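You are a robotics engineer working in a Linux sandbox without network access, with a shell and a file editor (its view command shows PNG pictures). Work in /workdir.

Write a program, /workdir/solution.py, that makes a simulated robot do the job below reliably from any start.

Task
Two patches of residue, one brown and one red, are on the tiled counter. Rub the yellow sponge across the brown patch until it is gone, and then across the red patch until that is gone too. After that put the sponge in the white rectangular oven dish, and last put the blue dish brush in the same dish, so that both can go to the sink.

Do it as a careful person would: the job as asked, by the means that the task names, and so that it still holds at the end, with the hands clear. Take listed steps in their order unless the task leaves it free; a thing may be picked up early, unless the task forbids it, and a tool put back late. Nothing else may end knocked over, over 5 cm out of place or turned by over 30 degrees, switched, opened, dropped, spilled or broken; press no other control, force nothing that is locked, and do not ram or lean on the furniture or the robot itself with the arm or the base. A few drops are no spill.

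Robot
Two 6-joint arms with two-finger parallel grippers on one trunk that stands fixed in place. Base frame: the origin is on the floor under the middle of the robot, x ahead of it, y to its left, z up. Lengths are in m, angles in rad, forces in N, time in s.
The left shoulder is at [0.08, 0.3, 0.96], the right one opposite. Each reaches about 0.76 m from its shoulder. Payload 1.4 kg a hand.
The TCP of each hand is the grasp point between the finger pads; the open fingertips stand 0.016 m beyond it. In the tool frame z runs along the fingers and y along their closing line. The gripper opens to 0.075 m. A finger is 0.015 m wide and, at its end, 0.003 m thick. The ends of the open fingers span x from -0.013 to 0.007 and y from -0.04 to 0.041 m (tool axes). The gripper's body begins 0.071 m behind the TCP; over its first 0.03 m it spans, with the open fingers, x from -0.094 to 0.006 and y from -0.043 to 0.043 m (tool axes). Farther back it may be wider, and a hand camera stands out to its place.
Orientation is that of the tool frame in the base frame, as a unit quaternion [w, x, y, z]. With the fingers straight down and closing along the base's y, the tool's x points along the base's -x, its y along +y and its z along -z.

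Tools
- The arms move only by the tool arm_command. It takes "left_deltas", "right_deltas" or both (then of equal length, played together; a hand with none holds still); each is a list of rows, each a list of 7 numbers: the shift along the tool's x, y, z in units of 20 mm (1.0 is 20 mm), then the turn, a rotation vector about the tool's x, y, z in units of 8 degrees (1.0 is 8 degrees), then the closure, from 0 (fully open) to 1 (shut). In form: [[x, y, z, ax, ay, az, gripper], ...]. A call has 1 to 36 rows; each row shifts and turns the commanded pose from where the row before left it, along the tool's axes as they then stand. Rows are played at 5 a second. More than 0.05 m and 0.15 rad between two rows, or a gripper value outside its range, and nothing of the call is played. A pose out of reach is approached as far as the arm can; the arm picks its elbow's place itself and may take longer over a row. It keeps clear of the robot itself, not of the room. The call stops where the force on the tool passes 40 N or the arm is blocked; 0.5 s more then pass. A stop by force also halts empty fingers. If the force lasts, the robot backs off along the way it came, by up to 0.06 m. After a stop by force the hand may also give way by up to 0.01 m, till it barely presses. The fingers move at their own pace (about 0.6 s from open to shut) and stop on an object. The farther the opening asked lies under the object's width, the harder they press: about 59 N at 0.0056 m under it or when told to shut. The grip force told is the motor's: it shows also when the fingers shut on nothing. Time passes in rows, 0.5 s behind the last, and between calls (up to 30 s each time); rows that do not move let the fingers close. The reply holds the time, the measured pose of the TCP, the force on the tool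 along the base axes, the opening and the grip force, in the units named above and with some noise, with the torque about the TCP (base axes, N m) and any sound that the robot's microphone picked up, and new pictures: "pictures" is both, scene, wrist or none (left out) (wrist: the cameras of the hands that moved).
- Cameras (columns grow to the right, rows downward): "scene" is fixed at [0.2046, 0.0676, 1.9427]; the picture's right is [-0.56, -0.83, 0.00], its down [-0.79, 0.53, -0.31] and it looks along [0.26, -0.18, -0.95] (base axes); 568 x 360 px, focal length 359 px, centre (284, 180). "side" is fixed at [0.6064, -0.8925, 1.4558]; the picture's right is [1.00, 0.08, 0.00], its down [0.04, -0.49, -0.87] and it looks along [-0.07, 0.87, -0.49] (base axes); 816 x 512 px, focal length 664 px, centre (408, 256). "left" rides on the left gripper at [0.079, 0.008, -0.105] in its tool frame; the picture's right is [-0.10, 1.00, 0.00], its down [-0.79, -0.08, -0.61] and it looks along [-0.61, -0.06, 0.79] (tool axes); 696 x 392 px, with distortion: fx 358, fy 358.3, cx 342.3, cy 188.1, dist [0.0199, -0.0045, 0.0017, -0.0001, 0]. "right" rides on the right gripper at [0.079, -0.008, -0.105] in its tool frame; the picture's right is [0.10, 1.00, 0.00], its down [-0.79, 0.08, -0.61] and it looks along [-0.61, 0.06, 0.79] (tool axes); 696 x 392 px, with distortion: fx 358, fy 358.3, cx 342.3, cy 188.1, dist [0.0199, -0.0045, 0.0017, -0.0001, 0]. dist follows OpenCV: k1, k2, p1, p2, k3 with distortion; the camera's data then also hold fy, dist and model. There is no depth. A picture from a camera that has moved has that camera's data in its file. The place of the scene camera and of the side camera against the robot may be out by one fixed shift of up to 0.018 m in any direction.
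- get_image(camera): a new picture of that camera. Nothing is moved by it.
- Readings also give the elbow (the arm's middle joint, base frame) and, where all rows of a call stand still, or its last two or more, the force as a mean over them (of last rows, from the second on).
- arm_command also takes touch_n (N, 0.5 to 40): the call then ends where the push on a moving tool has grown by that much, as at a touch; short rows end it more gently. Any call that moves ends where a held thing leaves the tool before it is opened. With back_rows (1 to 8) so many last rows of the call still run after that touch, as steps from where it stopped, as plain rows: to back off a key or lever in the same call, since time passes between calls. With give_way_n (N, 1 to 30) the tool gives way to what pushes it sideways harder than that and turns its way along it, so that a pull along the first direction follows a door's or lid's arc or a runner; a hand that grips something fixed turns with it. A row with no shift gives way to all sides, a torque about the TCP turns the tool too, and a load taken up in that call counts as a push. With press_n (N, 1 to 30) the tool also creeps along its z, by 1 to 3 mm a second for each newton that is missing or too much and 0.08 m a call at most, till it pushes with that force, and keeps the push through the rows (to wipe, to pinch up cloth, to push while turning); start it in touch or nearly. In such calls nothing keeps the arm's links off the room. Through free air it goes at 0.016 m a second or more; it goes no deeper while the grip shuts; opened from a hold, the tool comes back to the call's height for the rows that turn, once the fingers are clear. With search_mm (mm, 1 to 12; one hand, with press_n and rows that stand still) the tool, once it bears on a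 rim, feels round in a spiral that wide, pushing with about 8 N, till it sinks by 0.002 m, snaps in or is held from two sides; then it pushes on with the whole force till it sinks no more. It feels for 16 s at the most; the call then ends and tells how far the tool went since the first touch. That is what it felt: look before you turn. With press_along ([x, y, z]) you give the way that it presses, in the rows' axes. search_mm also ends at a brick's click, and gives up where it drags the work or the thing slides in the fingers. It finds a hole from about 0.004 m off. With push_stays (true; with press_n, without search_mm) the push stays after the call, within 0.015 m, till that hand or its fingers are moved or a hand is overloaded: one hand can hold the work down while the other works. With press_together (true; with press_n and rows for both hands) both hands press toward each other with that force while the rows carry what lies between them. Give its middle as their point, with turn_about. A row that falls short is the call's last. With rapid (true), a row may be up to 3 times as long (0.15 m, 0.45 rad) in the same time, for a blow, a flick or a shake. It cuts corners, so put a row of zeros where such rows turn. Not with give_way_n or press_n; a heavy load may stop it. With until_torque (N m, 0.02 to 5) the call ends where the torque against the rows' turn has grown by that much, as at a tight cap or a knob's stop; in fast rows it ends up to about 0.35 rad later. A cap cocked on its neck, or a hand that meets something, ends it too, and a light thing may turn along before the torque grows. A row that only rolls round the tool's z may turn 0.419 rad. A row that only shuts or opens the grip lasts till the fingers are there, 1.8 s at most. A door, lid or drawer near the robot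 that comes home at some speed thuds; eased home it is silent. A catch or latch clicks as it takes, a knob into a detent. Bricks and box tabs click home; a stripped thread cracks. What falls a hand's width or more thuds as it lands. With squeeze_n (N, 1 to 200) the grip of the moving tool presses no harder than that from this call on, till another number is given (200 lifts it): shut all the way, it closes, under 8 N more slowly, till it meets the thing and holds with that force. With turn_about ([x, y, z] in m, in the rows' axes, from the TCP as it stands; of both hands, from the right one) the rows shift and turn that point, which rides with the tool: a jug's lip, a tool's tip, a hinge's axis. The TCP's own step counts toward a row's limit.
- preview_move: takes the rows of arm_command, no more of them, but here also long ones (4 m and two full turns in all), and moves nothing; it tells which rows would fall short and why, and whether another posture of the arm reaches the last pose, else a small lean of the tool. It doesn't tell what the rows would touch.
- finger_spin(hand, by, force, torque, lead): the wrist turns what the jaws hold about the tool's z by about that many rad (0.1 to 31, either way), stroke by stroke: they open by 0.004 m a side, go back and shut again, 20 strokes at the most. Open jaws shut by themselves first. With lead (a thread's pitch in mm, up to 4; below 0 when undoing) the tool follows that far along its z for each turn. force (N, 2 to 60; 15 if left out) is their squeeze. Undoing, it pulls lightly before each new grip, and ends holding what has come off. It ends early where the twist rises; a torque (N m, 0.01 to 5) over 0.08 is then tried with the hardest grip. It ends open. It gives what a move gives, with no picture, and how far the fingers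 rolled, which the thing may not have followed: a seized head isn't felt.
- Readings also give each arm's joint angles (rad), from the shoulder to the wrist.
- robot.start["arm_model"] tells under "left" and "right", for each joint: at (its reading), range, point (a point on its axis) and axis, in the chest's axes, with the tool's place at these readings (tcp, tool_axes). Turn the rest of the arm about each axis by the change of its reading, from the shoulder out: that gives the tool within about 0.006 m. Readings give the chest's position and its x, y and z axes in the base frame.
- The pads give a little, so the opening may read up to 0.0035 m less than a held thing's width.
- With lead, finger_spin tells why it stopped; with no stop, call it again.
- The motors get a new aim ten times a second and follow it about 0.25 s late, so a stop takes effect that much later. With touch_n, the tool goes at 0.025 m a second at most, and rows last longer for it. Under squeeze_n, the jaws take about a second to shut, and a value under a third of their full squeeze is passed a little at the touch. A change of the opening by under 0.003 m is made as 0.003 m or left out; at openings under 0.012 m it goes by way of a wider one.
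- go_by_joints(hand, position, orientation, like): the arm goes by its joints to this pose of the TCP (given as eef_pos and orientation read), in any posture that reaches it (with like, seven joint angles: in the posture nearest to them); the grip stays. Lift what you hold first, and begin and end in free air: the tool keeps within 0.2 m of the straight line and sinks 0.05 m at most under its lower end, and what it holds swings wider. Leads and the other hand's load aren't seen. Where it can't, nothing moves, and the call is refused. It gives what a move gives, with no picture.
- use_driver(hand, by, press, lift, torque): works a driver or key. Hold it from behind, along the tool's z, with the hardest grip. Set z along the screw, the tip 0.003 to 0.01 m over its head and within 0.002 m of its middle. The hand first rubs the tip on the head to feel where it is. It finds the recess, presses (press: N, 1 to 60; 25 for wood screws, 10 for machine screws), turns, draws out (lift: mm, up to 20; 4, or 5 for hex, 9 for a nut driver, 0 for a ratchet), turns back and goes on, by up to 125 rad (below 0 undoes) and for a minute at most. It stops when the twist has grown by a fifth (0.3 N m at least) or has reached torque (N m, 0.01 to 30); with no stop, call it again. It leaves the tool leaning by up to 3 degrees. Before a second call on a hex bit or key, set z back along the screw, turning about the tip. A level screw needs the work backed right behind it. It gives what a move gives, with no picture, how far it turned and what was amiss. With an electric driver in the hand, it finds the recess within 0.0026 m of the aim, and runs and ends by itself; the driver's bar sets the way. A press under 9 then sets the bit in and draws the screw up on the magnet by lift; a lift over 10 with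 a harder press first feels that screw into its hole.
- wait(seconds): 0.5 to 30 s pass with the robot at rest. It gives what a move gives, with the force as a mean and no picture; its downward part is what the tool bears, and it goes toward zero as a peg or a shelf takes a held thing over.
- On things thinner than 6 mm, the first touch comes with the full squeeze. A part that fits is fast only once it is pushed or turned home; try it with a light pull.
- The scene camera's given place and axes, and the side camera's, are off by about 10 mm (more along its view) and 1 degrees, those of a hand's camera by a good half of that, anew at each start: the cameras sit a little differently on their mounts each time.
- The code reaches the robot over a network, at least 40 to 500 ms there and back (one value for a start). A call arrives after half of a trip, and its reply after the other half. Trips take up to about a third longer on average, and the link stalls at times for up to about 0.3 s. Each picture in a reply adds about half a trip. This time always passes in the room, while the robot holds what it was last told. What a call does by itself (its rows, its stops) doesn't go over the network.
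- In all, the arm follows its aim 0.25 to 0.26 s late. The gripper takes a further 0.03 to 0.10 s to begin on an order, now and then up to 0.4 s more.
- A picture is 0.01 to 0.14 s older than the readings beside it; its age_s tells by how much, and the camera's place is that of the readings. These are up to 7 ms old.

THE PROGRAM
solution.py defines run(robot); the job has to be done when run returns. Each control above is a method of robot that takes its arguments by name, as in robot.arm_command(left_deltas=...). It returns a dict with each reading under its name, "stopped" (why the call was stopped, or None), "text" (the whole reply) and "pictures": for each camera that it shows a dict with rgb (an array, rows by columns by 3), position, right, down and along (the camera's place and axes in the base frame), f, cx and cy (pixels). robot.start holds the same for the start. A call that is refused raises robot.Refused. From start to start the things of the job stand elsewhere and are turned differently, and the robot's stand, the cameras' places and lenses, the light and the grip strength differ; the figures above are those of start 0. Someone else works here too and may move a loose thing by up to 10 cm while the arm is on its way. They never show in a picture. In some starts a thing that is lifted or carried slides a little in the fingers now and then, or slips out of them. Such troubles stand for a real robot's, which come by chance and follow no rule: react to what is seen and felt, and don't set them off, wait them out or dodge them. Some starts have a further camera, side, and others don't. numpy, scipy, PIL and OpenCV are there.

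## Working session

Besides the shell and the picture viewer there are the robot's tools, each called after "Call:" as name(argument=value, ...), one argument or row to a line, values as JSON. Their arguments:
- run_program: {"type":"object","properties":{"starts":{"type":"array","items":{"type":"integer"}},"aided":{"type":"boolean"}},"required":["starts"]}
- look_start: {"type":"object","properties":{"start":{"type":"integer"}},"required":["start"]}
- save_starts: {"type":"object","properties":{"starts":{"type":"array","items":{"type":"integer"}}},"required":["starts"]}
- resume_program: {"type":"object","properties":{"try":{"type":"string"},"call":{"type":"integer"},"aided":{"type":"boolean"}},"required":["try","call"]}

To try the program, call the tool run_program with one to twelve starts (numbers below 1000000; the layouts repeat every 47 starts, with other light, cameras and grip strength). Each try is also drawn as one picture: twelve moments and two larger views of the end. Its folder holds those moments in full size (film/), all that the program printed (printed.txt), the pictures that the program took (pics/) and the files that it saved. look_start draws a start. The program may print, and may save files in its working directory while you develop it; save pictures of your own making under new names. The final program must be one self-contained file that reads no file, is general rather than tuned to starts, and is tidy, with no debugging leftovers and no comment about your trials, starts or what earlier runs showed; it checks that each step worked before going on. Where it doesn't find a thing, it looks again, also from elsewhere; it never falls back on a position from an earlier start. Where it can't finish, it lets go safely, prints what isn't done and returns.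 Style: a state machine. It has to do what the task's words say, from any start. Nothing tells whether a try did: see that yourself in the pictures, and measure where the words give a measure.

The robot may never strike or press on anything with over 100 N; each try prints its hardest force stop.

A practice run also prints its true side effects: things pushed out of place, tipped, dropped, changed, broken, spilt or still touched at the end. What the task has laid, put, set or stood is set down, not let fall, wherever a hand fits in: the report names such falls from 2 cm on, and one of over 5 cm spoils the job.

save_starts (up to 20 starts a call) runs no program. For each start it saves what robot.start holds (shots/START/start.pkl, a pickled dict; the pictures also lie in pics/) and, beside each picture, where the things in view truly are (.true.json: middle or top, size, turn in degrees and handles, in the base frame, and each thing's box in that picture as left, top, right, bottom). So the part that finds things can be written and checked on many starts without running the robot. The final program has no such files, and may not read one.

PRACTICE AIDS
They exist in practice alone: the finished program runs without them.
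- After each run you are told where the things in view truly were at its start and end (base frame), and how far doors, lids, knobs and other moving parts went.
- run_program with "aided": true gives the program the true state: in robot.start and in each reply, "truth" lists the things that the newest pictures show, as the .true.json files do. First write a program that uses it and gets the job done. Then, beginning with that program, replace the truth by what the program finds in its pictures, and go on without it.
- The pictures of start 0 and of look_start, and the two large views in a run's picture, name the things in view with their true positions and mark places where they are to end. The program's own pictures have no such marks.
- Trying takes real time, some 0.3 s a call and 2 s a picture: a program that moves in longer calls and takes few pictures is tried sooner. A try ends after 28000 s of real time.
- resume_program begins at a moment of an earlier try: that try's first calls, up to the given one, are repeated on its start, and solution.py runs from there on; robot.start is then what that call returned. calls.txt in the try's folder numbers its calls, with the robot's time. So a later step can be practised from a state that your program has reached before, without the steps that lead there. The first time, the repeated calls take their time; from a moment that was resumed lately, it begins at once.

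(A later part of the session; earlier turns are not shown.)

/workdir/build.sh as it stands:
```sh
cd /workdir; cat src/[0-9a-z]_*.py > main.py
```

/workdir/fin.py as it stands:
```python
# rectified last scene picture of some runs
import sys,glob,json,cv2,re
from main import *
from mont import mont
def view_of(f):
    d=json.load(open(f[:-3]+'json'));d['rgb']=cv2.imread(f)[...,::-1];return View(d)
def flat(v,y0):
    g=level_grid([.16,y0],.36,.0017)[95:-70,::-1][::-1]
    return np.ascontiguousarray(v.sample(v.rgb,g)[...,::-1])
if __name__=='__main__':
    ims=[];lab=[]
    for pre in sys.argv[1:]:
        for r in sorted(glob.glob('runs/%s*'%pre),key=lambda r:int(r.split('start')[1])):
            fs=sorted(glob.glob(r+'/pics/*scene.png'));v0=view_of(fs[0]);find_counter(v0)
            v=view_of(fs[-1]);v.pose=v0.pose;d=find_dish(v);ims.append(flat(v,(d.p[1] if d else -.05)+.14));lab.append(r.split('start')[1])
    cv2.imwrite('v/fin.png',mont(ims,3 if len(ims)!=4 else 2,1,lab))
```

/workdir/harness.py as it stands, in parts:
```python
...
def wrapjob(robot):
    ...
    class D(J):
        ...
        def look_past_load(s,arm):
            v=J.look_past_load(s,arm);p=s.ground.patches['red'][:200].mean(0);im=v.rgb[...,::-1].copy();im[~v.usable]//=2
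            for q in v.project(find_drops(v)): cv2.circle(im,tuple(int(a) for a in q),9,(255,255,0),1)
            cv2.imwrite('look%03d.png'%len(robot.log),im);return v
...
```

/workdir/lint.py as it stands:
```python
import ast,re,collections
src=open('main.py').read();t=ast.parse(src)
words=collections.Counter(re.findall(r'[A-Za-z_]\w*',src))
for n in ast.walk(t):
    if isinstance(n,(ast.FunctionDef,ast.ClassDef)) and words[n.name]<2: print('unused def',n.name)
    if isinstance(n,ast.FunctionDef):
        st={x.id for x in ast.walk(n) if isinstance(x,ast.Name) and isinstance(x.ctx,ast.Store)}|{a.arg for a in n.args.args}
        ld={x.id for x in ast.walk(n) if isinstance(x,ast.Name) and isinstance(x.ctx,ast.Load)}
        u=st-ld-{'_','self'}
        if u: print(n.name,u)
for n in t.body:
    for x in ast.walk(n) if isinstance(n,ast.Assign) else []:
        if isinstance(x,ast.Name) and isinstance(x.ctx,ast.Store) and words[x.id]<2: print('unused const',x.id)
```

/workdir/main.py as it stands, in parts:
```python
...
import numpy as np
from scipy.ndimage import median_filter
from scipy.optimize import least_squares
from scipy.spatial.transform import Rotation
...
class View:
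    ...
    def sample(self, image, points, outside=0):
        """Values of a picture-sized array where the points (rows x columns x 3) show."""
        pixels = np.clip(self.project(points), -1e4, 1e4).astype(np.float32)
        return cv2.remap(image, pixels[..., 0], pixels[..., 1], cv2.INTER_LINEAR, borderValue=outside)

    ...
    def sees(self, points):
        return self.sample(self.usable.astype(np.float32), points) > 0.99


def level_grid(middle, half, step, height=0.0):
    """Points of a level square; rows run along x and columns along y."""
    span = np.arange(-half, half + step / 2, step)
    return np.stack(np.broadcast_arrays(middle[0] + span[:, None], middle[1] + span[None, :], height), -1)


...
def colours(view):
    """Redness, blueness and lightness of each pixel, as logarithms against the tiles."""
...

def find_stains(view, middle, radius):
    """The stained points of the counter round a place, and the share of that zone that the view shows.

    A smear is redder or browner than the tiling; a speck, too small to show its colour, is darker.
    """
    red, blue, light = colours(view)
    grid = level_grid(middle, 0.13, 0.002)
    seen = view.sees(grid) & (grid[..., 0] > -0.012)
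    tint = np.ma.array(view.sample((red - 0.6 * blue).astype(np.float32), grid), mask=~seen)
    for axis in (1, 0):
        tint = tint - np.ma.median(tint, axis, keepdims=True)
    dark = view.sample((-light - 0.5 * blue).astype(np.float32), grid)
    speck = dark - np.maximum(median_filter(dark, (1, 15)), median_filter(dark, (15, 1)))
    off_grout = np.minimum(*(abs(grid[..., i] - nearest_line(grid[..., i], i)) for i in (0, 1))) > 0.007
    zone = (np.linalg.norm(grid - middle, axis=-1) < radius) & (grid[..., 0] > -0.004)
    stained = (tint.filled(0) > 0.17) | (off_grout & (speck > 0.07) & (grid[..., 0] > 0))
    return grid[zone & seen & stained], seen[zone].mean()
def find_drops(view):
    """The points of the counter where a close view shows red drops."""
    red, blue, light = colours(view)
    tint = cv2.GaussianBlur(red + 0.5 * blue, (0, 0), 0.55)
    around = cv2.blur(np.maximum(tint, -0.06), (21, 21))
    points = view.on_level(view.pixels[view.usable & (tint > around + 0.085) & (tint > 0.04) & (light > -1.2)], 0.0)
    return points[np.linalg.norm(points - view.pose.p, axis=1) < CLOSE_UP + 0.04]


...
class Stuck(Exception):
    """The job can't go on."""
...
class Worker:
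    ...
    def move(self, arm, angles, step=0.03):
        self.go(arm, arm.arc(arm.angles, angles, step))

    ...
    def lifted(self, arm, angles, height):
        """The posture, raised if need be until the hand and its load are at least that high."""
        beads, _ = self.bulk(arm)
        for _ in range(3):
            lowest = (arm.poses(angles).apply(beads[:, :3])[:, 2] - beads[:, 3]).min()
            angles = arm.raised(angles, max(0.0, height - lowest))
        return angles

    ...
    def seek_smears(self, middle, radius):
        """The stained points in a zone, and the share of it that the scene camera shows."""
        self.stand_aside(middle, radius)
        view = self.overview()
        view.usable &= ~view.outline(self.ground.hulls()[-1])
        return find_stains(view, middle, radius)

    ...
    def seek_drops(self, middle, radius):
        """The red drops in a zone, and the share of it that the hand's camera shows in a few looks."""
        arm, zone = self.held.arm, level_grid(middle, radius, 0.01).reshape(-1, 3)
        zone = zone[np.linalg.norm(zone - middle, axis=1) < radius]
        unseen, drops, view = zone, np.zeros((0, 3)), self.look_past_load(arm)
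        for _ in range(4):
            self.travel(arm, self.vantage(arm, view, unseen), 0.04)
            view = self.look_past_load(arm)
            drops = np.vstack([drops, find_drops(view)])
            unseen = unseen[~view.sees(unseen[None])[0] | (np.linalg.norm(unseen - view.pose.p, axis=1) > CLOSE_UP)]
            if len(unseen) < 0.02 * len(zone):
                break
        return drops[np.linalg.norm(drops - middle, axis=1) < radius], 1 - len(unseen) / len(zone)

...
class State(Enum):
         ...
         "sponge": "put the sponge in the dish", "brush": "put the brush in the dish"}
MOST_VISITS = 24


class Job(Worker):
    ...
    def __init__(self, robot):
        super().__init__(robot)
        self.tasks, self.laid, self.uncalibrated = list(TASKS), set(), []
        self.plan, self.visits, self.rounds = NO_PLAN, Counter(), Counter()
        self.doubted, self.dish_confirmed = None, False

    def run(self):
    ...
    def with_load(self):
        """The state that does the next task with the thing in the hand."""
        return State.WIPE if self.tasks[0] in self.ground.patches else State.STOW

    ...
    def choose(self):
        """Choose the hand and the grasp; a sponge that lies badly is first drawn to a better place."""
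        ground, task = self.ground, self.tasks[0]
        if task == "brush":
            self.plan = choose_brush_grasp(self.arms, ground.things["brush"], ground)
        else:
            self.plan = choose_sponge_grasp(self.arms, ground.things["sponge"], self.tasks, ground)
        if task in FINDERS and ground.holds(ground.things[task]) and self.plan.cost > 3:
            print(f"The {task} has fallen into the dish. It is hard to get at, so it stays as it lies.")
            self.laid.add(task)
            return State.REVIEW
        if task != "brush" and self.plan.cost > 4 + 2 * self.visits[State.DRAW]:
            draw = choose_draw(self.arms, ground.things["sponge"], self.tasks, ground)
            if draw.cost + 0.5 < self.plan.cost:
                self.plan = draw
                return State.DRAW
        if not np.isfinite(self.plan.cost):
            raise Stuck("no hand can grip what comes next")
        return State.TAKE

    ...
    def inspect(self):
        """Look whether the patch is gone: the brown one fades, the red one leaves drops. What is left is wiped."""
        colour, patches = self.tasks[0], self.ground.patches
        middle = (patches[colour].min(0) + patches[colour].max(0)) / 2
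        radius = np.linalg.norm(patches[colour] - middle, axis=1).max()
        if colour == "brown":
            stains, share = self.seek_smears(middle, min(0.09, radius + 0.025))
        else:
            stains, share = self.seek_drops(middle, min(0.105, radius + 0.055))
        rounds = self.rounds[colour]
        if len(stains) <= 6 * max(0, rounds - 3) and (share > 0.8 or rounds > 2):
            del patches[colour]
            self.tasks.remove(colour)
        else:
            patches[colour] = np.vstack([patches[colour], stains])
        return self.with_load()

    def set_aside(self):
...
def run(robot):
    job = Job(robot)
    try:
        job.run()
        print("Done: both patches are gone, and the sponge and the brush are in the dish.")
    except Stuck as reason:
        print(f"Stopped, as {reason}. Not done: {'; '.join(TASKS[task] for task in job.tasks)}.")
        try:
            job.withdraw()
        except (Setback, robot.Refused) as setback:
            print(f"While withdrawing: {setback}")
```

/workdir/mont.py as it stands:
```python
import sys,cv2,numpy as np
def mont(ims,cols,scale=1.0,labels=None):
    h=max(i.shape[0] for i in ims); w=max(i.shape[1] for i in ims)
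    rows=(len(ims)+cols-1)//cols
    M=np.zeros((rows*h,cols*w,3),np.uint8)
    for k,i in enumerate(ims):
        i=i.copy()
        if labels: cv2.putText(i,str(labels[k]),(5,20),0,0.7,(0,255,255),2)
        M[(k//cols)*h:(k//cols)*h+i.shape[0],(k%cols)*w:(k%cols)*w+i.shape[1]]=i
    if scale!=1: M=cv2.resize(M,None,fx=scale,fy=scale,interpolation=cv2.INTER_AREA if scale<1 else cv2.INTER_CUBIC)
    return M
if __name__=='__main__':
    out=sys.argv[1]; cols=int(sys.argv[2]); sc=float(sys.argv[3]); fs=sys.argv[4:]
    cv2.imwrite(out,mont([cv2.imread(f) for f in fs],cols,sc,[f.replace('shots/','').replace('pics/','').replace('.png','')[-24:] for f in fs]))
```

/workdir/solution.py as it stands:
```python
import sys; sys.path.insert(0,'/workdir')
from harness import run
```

View /workdir/v/a.png

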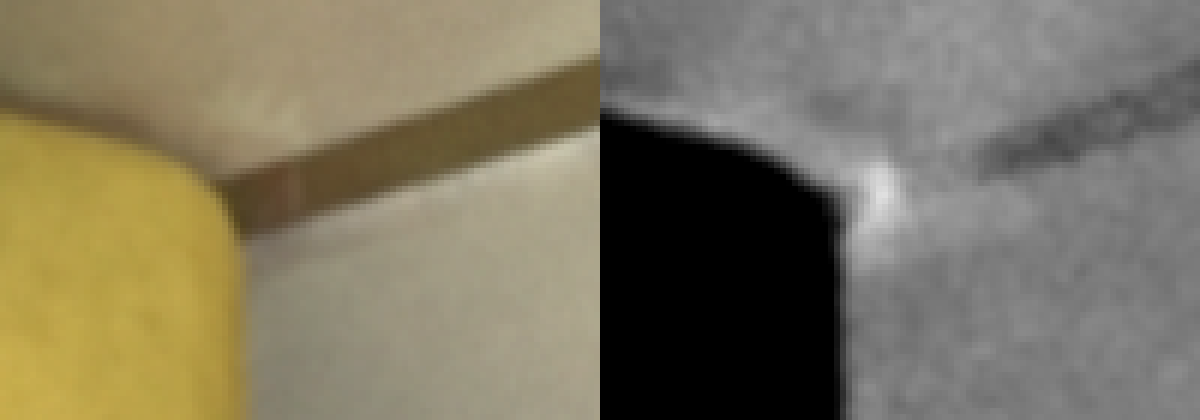

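```bash
cd /workdir && python - <<'E'
def rep(p,a,b):
    s=open(p).read();assert s.count(a)==1,(p,a);open(p,'w').write(s.replace(a,b))
s=open('src/b_find.py').read()
old=s[s.index('def find_stains('):s.index('def find_drops(')]
rep('src/b_find.py',old,'''def find_smears(view, middle, radius):
    """The points round a place that are browner than the tiling, and the share of that zone that the view shows."""
    red, blue, _ = colours(view)
    grid = level_grid(middle, 0.13, 0.002)
    seen = view.sees(grid) & (grid[..., 0] > -0.012)
    tint = np.ma.array(view.sample((red - 0.6 * blue).astype(np.float32), grid), mask=~seen)
    for axis in (1, 0):
        tint = tint - np.ma.median(tint, axis, keepdims=True)
    zone = (np.linalg.norm(grid - middle, axis=-1) < radius) & (grid[..., 0] > -0.004)
    return grid[zone & seen & (tint.filled(0) > 0.17)], seen[zone].mean()


''')
rep('src/0_head.py','from scipy.ndimage import median_filter\n','')
rep('src/e_job.py','return find_stains(view, middle, radius)','return find_smears(view, middle, radius)')
rep('src/e_job.py','''"""The stained points in a zone, and''','''"""The brown points in a zone, and''')
rep('src/e_job.py','''        unseen, drops, view = zone''','''        self.move(arm, self.lifted(arm, arm.angles, 0.04), 0.02)
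        unseen, drops, view = zone''')
rep('src/e_job.py','''        rounds = self.rounds[colour]
        if len(stains) <= 6 * max(0, rounds - 3) and (share > 0.8 or rounds > 2):
            del patches[colour]
            self.tasks.remove(colour)
        else:
            patches[colour] = np.vstack([patches[colour], stains])
        return self.with_load()
''','''        if len(stains) or share < 0.8:
            if self.rounds[colour] < MOST_ROUNDS:
                patches[colour] = np.vstack([patches[colour], stains])
                return State.WIPE
            if len(stains) > 60:
                raise Stuck(f"the {colour} patch doesn't come off")
            self.flaws.append(f"specks of the {colour} patch may be left")
        del patches[colour]
        self.tasks.remove(colour)
        return self.with_load()
''')
rep('src/e_job.py','MOST_VISITS = 24\n','MOST_VISITS, MOST_ROUNDS = 24, 6\n')
rep('src/e_job.py','''        self.doubted, self.dish_confirmed = None, False
''','''        self.doubted, self.dish_confirmed, self.flaws = None, False, []
''')
rep('src/e_job.py','''            print(f"The {task} has fallen into the dish. It is hard to get at, so it stays as it lies.")
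''','''            self.flaws.append(f"the {task} fell into the dish, where no hand gets at it to set it down")
''')
rep('src/e_job.py','''        print("Done: both patches are gone, and the sponge and the brush are in the dish.")
''','''        print(f"Finished, but {'; '.join(job.flaws)}." if job.flaws else
              "Done: both patches are gone, and the sponge and the brush are in the dish.")
''')
rep('harness.py',"p=s.ground.patches['red'][:200].mean(0);","")
E
sh build.sh; awk 'length>120{print FILENAME": "FNR": "length}' src/*.py; python lint.py | grep -v "unused def"; grep -n "nearest_line\|median_filter" main.py
```

```text
229:def nearest_line(value, family):
261:        return (value - nearest_line(value, family)) / np.hypot(footprint, 0.0005)
```

Call:
run_program(
  starts=[259,260,261,262,263,264,265,266],
  aided=true,
)

```text
start 259: the program ran to its end; ended at 246 s after 112 calls; force stops 0; side effects: none; picture: runs/027_start259/film.png
truly, at the start (base frame, m): sponge middle [0.586, 0.043, 0.928]; oven dish middle [0.623, -0.17, 0.942], turned -11.0 degrees; dish brush middle [0.55, -0.459, 0.932], turned -110.0 degrees; top drawer middle [0.628, -0.385, 0.78], slid to 0.0 (shut 0.0, open 0.475); glass pot lid middle [0.53, 0.6, 0.949], turned -90.0 degrees; left front burner knob middle [0.414, -0.695, 0.832], turned to 128.0 degrees (shut 0.0, open 170.0); second drawer middle [0.628, -0.385, 0.636], slid to 0.0 (shut 0.0, open 0.475); right pan cupboard door middle [0.429, 0.085, 0.51], turned to 0.0 degrees (shut 0.0, open 108.0)
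truly, at the end (base frame, m): sponge middle [0.555, -0.132, 0.934]; oven dish middle [0.623, -0.17, 0.942], turned -11.0 degrees; dish brush middle [0.609, -0.214, 0.938], turned 179.0 degrees; glass pot lid middle [0.53, 0.6, 0.949], turned -90.0 degrees; left front burner knob middle [0.414, -0.695, 0.832], turned to 128.0 degrees (shut 0.0, open 170.0); top drawer middle [0.628, -0.385, 0.78], slid to 0.0 (shut 0.0, open 0.475)
truly, parts that move: top drawer slides from 0 (shut) to 475 (open) mm: 0 at the start, 0 to 0 on the way, 0 at the end; left front burner knob turns from 0 (shut) to 170 (open) degrees: 128 at the start, 128 to 128 on the way, 128 at the end; second drawer slides from 0 (shut) to 475 (open) mm: 0 at the start, 0 to 0 on the way, 0 at the end; right pan cupboard door turns from 0 (shut) to 108 (open) degrees: 0 at the start, 0 to 0 on the way, 0 at the end; dial turns from 0 (shut) to 355 (open) degrees: 0 at the start, 0 to 0 on the way, 0 at the end
REVI [l 3.7 l36 r0 o-6] TAKE d4 d4 g6 WIPE g6 smear 0/0.99 WIPE g6 drops 170/0.99/r82/k3 WIPE g6 drops 0/0.98/r104/k4 STOW SET_ REVI [r 0.4 l24 r-0 o-4] TAKE d2 d1 g7 STOW REVI [r 1.6 l24 r-8 o31 s-0] TAKE d2 d2 g41 STOW REVI Done: t=246

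start 260: the program ran to its end; ended at 211 s after 107 calls; force stops 0; side effects: none; picture: runs/027_start260/film.png
truly, at the start (base frame, m): sponge middle [0.638, 0.108, 0.928]; oven dish middle [0.65, -0.07, 0.942], turned 0.0 degrees; dish brush middle [0.672, -0.272, 0.932], turned 165.0 degrees; left front burner knob middle [0.464, -0.595, 0.832], turned to 128.0 degrees (shut 0.0, open 170.0); top drawer middle [0.678, -0.285, 0.78], slid to 0.0 (shut 0.0, open 0.475); right pan cupboard door middle [0.479, 0.185, 0.51], turned to 0.0 degrees (shut 0.0, open 108.0); left rear burner knob middle [0.464, -0.705, 0.832], turned to 128.0 degrees (shut 0.0, open 170.0); second drawer middle [0.678, -0.285, 0.636], slid to 0.0 (shut 0.0, open 0.475)
truly, at the end (base frame, m): sponge middle [0.578, -0.042, 0.934]; oven dish middle [0.65, -0.07, 0.942], turned 0.0 degrees; dish brush middle [0.636, -0.105, 0.938], turned -160.0 degrees; left front burner knob middle [0.464, -0.595, 0.832], turned to 128.0 degrees (shut 0.0, open 170.0); left rear burner knob middle [0.464, -0.705, 0.832], turned to 128.0 degrees (shut 0.0, open 170.0); glass pot lid middle [0.58, 0.7, 0.949], turned -90.0 degrees
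truly, parts that move: left front burner knob turns from 0 (shut) to 170 (open) degrees: 128 at the start, 128 to 128 on the way, 128 at the end; top drawer slides from 0 (shut) to 475 (open) mm: 0 at the start, 0 to 0 on the way, 0 at the end; right pan cupboard door turns from 0 (shut) to 108 (open) degrees: 0 at the start, 0 to 0 on the way, 0 at the end; left rear burner knob turns from 0 (shut) to 170 (open) degrees: 128 at the start, 128 to 128 on the way, 128 at the end; second drawer slides from 0 (shut) to 475 (open) mm: 0 at the start, 0 to 0 on the way, 0 at the end; kitchen scale tare button slides from 0 (shut) to 2 (open) mm: -0 at the start, -0 to -0 on the way, -0 at the end
REVI [l 2.8 l46 r0 o6] DRAW d5 REVI [l 2.2 l39 r0 o-6] TAKE d4 d2 g7 WIPE g7 smear 0/1.00 WIPE g7 drops 374/0.98/r81/k3 WIPE g7 drops 0/0.99/r105/k4 STOW REVI [r 1.9 l36 r0 o42 s-0] TAKE d1 d1 g54 STOW REVI Done: t=211

start 261: the program ran to its end; ended at 187 s after 95 calls; force stops 0; side effects: none; picture: runs/027_start261/film.png
truly, at the start (base frame, m): sponge middle [0.539, 0.103, 0.928]; oven dish middle [0.502, -0.122, 0.942], turned 179.0 degrees; dish brush middle [0.527, -0.403, 0.932], turned -73.0 degrees; left front burner knob middle [0.364, -0.645, 0.832], turned to 128.0 degrees (shut 0.0, open 170.0); left rear burner knob middle [0.364, -0.755, 0.832], turned to 128.0 degrees (shut 0.0, open 170.0); glass pot lid middle [0.48, 0.65, 0.949], turned -90.0 degrees; top drawer middle [0.578, -0.335, 0.78], slid to 0.0 (shut 0.0, open 0.475); raw poblano pepper middle [0.739, 0.242, 0.941], turned 11.0 degrees
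truly, at the end (base frame, m): sponge middle [0.428, -0.084, 0.934]; oven dish middle [0.502, -0.122, 0.942], turned 179.0 degrees; dish brush middle [0.5, -0.155, 0.938], turned 20.0 degrees; left front burner knob middle [0.364, -0.645, 0.832], turned to 128.0 degrees (shut 0.0, open 170.0); glass pot lid middle [0.48, 0.65, 0.949], turned -90.0 degrees; left rear burner knob middle [0.364, -0.755, 0.832], turned to 128.0 degrees (shut 0.0, open 170.0); top drawer middle [0.578, -0.335, 0.78], slid to 0.0 (shut 0.0, open 0.475)
truly, parts that move: left front burner knob turns from 0 (shut) to 170 (open) degrees: 128 at the start, 128 to 128 on the way, 128 at the end; left rear burner knob turns from 0 (shut) to 170 (open) degrees: 128 at the start, 128 to 128 on the way, 128 at the end; top drawer slides from 0 (shut) to 475 (open) mm: 0 at the start, 0 to 0 on the way, 0 at the end; kitchen scale tare button slides from 0 (shut) to 2 (open) mm: -0 at the start, -0 to -0 on the way, -0 at the end; second drawer slides from 0 (shut) to 475 (open) mm: 0 at the start, 0 to 0 on the way, 0 at the end; right pan cupboard door turns from 0 (shut) to 108 (open) degrees: 0 at the start, 0 to 0 on the way, 0 at the end; third drawer slides from 0 (shut) to 475 (open) mm: 0 at the start, 0 to 0 on the way, 0 at the end
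REVI [l 0.8 l24 r-0 o-4] TAKE d4 d5 g6 WIPE g6 smear 0/1.00 WIPE g6 drops 127/1.00/r83/k3 WIPE g6 drops 0/0.99/r100/k4 STOW REVI [r 0.2 l21 r0 o7 s-0] TAKE d3 d2 g42 STOW REVI Done: t=187

start 262: the program ran to its end; ended at 177 s after 94 calls; force stops 0; side effects: none; picture: runs/027_start262/film.png
truly, at the start (base frame, m): sponge middle [0.589, 0.062, 0.928]; oven dish middle [0.579, -0.117, 0.942], turned 180.0 degrees; dish brush middle [0.514, -0.333, 0.932], turned -156.0 degrees; top drawer middle [0.628, -0.335, 0.78], slid to 0.0 (shut 0.0, open 0.475); left front burner knob middle [0.414, -0.645, 0.832], turned to 128.0 degrees (shut 0.0, open 170.0); second drawer middle [0.628, -0.335, 0.636], slid to 0.0 (shut 0.0, open 0.475); glass pot lid middle [0.53, 0.65, 0.949], turned -90.0 degrees; right pan cupboard door middle [0.429, 0.135, 0.51], turned to 0.0 degrees (shut 0.0, open 108.0)
truly, at the end (base frame, m): sponge middle [0.522, -0.081, 0.934]; oven dish middle [0.579, -0.117, 0.942], turned 179.0 degrees; dish brush middle [0.572, -0.151, 0.938], turned -166.0 degrees; left front burner knob middle [0.414, -0.645, 0.832], turned to 128.0 degrees (shut 0.0, open 170.0); glass pot lid middle [0.53, 0.65, 0.949], turned -90.0 degrees; top drawer middle [0.628, -0.335, 0.78], slid to 0.0 (shut 0.0, open 0.475); left rear burner knob middle [0.414, -0.755, 0.832], turned to 128.0 degrees (shut 0.0, open 170.0)
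truly, parts that move: top drawer slides from 0 (shut) to 475 (open) mm: 0 at the start, 0 to 0 on the way, 0 at the end; left front burner knob turns from 0 (shut) to 170 (open) degrees: 128 at the start, 128 to 128 on the way, 128 at the end; second drawer slides from 0 (shut) to 475 (open) mm: 0 at the start, 0 to 0 on the way, 0 at the end; right pan cupboard door turns from 0 (shut) to 108 (open) degrees: 0 at the start, 0 to 0 on the way, 0 at the end; left rear burner knob turns from 0 (shut) to 170 (open) degrees: 128 at the start, 128 to 128 on the way, 128 at the end
REVI [l 3.1 l39 r0 o-16] TAKE d4 d3 g7 WIPE g7 smear 0/1.00 WIPE g6 drops 278/0.98/r83/k3 WIPE g6 drops 0/0.99/r105/k4 STOW REVI [r 0.4 l24 r-0 o17 s-0] TAKE d1 d1 g42 STOW REVI Done: t=177

start 263: the program ran to its end; ended at 235 s after 123 calls; force stops 0; side effects: none; picture: runs/027_start263/film.png
truly, at the start (base frame, m): sponge middle [0.592, 0.063, 0.928]; oven dish middle [0.649, -0.167, 0.942], turned -4.0 degrees; dish brush middle [0.654, -0.391, 0.932], turned -173.0 degrees; top drawer middle [0.628, -0.385, 0.78], slid to 0.0 (shut 0.0, open 0.475); glass pot lid middle [0.53, 0.6, 0.949], turned -90.0 degrees; second drawer middle [0.628, -0.385, 0.636], slid to 0.0 (shut 0.0, open 0.475)
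truly, at the end (base frame, m): sponge middle [0.576, -0.136, 0.934]; oven dish middle [0.649, -0.167, 0.942], turned -4.0 degrees; dish brush middle [0.632, -0.199, 0.938], turned -164.0 degrees; glass pot lid middle [0.53, 0.6, 0.949], turned -90.0 degrees; left front burner knob middle [0.414, -0.695, 0.832], turned to 128.0 degrees (shut 0.0, open 170.0); top drawer middle [0.628, -0.385, 0.78], slid to 0.0 (shut 0.0, open 0.475)
truly, parts that move: top drawer slides from 0 (shut) to 475 (open) mm: 0 at the start, 0 to 0 on the way, 0 at the end; second drawer slides from 0 (shut) to 475 (open) mm: 0 at the start, 0 to 0 on the way, 0 at the end; kitchen scale tare button slides from 0 (shut) to 2 (open) mm: -0 at the start, -0 to -0 on the way, -0 at the end; right pan cupboard door turns from 0 (shut) to 108 (open) degrees: 0 at the start, 0 to 0 on the way, 0 at the end; dial turns from 0 (shut) to 355 (open) degrees: 0 at the start, 0 to 0 on the way, 0 at the end; third drawer slides from 0 (shut) to 475 (open) mm: 0 at the start, 0 to 0 on the way, 0 at the end; left front burner knob turns from 0 (shut) to 170 (open) degrees: 128 at the start, 128 to 128 on the way, 128 at the end
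REVI [l 4.6 l42 r0 o5] DRAW d5 REVI [l 3.8 l39 r0 o-6] TAKE d2 d2 g7 WIPE g6 smear 0/1.00 WIPE g6 drops 393/0.99/r83/k3 WIPE g6 drops 0/0.99/r101/k4 STOW SET_ REVI [r 0.5 l30 r0 o-5] TAKE d2 d3 g7 STOW REVI [r 1.6 l33 r0 o43 s-0] TAKE d1 d4 g44 STOW REVI Done: t=235

start 264: the program ran to its end; ended at 198 s after 99 calls; force stops 0; side effects: none; picture: runs/027_start264/film.png
truly, at the start (base frame, m): sponge middle [0.593, 0.25, 0.928]; oven dish middle [0.554, -0.002, 0.942], turned 8.0 degrees; dish brush middle [0.587, -0.275, 0.932], turned -175.0 degrees; top drawer middle [0.628, -0.235, 0.78], slid to 0.0 (shut 0.0, open 0.475); right pan cupboard door middle [0.429, 0.235, 0.51], turned to 0.0 degrees (shut 0.0, open 108.0); second drawer middle [0.628, -0.235, 0.636], slid to 0.0 (shut 0.0, open 0.475)
truly, at the end (base frame, m): sponge middle [0.477, 0.01, 0.934]; oven dish middle [0.554, -0.002, 0.942], turned 8.0 degrees; dish brush middle [0.554, -0.047, 0.938], turned -161.0 degrees; left front burner knob middle [0.414, -0.545, 0.832], turned to 128.0 degrees (shut 0.0, open 170.0); left rear burner knob middle [0.414, -0.655, 0.832], turned to 128.0 degrees (shut 0.0, open 170.0)
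truly, parts that move: top drawer slides from 0 (shut) to 475 (open) mm: 0 at the start, 0 to 0 on the way, 0 at the end; right pan cupboard door turns from 0 (shut) to 108 (open) degrees: 0 at the start, 0 to 0 on the way, 0 at the end; second drawer slides from 0 (shut) to 475 (open) mm: 0 at the start, 0 to 0 on the way, 0 at the end; left front burner knob turns from 0 (shut) to 170 (open) degrees: 128 at the start, 128 to 128 on the way, 128 at the end; left rear burner knob turns from 0 (shut) to 170 (open) degrees: 128 at the start, 128 to 128 on the way, 128 at the end; kitchen scale tare button slides from 0 (shut) to 2 (open) mm: -0 at the start, -0 to -0 on the way, -0 at the end
REVI [l 2.2 l39 r0 o-6] TAKE d3 d1 g7 WIPE g7 smear 0/1.00 WIPE g7 drops 469/0.98/r82/k4 WIPE g7 drops 0/0.93/r105/k4 STOW REVI [r 0.9 l24 r-0 o45 s-0] TAKE d1 d1 g41 STOW REVI Done: t=198

start 265: the program ran to its end; ended at 230 s after 107 calls; force stops 0; side effects: none; picture: runs/027_start265/film.png
truly, at the start (base frame, m): sponge middle [0.644, 0.154, 0.928]; oven dish middle [0.65, -0.07, 0.942], turned 0.0 degrees; dish brush middle [0.639, -0.303, 0.932], turned 173.0 degrees; left front burner knob middle [0.464, -0.595, 0.832], turned to 128.0 degrees (shut 0.0, open 170.0); top drawer middle [0.678, -0.285, 0.78], slid to 0.0 (shut 0.0, open 0.475); right pan cupboard door middle [0.479, 0.185, 0.51], turned to 0.0 degrees (shut 0.0, open 108.0); left rear burner knob middle [0.464, -0.705, 0.832], turned to 128.0 degrees (shut 0.0, open 170.0); second drawer middle [0.678, -0.285, 0.636], slid to 0.0 (shut 0.0, open 0.475)
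truly, at the end (base frame, m): sponge middle [0.575, -0.033, 0.934]; oven dish middle [0.65, -0.07, 0.942], turned 0.0 degrees; dish brush middle [0.637, -0.107, 0.938], turned -160.0 degrees; left front burner knob middle [0.464, -0.595, 0.832], turned to 128.0 degrees (shut 0.0, open 170.0); left rear burner knob middle [0.464, -0.705, 0.832], turned to 128.0 degrees (shut 0.0, open 170.0); glass pot lid middle [0.58, 0.7, 0.949], turned -90.0 degrees
truly, parts that move: left front burner knob turns from 0 (shut) to 170 (open) degrees: 128 at the start, 128 to 128 on the way, 128 at the end; top drawer slides from 0 (shut) to 475 (open) mm: 0 at the start, 0 to 0 on the way, 0 at the end; right pan cupboard door turns from 0 (shut) to 108 (open) degrees: 0 at the start, 0 to 0 on the way, 0 at the end; left rear burner knob turns from 0 (shut) to 170 (open) degrees: 128 at the start, 128 to 128 on the way, 128 at the end; second drawer slides from 0 (shut) to 475 (open) mm: 0 at the start, 0 to 0 on the way, 0 at the end; third drawer slides from 0 (shut) to 475 (open) mm: 0 at the start, 0 to 0 on the way, 0 at the end
REVI [l 2.2 l42 r0 o-2] DRAW d6 REVI [l 1.7 l45 r0 o-7] TAKE d2 d1 g7 WIPE g6 smear 0/1.00 WIPE g7 drops 139/1.00/r82/k3 WIPE g7 drops 0/0.97/r105/k4 STOW REVI [r 1.5 l30 r0 o44 s-0] TAKE d1 d1 g52 STOW REVI Done: t=230

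start 266: the program ran to its end; ended at 181 s after 92 calls; force stops 0; side effects: none; picture: runs/027_start266/film.png
truly, at the start (base frame, m): sponge middle [0.592, 0.113, 0.928]; oven dish middle [0.578, -0.099, 0.942], turned -172.0 degrees; dish brush middle [0.525, -0.379, 0.932], turned 122.0 degrees; top drawer middle [0.628, -0.335, 0.78], slid to 0.0 (shut 0.0, open 0.475); left front burner knob middle [0.414, -0.645, 0.832], turned to 128.0 degrees (shut 0.0, open 170.0); second drawer middle [0.628, -0.335, 0.636], slid to 0.0 (shut 0.0, open 0.475); glass pot lid middle [0.53, 0.65, 0.949], turned -90.0 degrees; right pan cupboard door middle [0.429, 0.135, 0.51], turned to 0.0 degrees (shut 0.0, open 108.0)
truly, at the end (base frame, m): sponge middle [0.504, -0.078, 0.934]; oven dish middle [0.578, -0.099, 0.942], turned -172.0 degrees; dish brush middle [0.579, -0.142, 0.938], turned -161.0 degrees; left front burner knob middle [0.414, -0.645, 0.832], turned to 128.0 degrees (shut 0.0, open 170.0); glass pot lid middle [0.53, 0.65, 0.949], turned -90.0 degrees; top drawer middle [0.628, -0.335, 0.78], slid to 0.0 (shut 0.0, open 0.475); left rear burner knob middle [0.414, -0.755, 0.832], turned to 128.0 degrees (shut 0.0, open 170.0)
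truly, parts that move: top drawer slides from 0 (shut) to 475 (open) mm: 0 at the start, 0 to 0 on the way, 0 at the end; left front burner knob turns from 0 (shut) to 170 (open) degrees: 128 at the start, 128 to 128 on the way, 128 at the end; second drawer slides from 0 (shut) to 475 (open) mm: 0 at the start, 0 to 0 on the way, 0 at the end; right pan cupboard door turns from 0 (shut) to 108 (open) degrees: 0 at the start, 0 to 0 on the way, 0 at the end; kitchen scale tare button slides from 0 (shut) to 2 (open) mm: -0 at the start, -0 to -0 on the way, -0 at the end; left rear burner knob turns from 0 (shut) to 170 (open) degrees: 128 at the start, 128 to 128 on the way, 128 at the end
REVI [l 1.3 l36 r0 o-6] TAKE d3 d3 g7 WIPE g7 smear 0/1.00 WIPE g7 drops 145/0.99/r80/k3 WIPE g7 drops 0/0.99/r93/k3 STOW REVI [r 0.5 l24 r-0 o17 s-0] TAKE d1 d1 g41 STOW REVI Done: t=181
```

```bash
cd /workdir && python - <<'E'
import glob,cv2,numpy as np
for r in sorted(glob.glob('runs/027_*')):
    o=[]
    for f in sorted(glob.glob(r+'/look*.png')):
        im=cv2.imread(f);o.append(int((im==[255,255,0]).all(-1).sum()))
    print(r[-3:],o)
def rep(p,a,b):
    s=open(p).read();assert s.count(a)==1,(p,a);open(p,'w').write(s.replace(a,b))
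rep('src/e_job.py','drops[np.linalg.norm(drops - middle, axis=1) < radius]','drops[np.linalg.norm(drops - middle, axis=1) < radius + 0.03]')
E
sh build.sh; cp main.py solution.py; python -c "import solution"; awk 'length>120' solution.py | wc -l; python fin.py 027
```

```text
259 [1242, 1302, 0, 908, 250, 0, 0, 0, 0]
260 [1275, 2550, 1400, 166, 96, 105, 0, 0, 0]
261 [924, 786, 0, 756, 0, 0, 0, 0, 0]
262 [794, 1619, 1074, 318, 0, 0, 0, 0, 48]
263 [1375, 1696, 563, 2055, 84, 0, 0, 0, 0]
264 [769, 2459, 608, 903, 798, 96, 0, 0, 0, 0]
265 [848, 891, 609, 377, 84, 0, 0, 0, 0]
266 [923, 1063, 335, 389, 0, 0, 0, 0]
0
```

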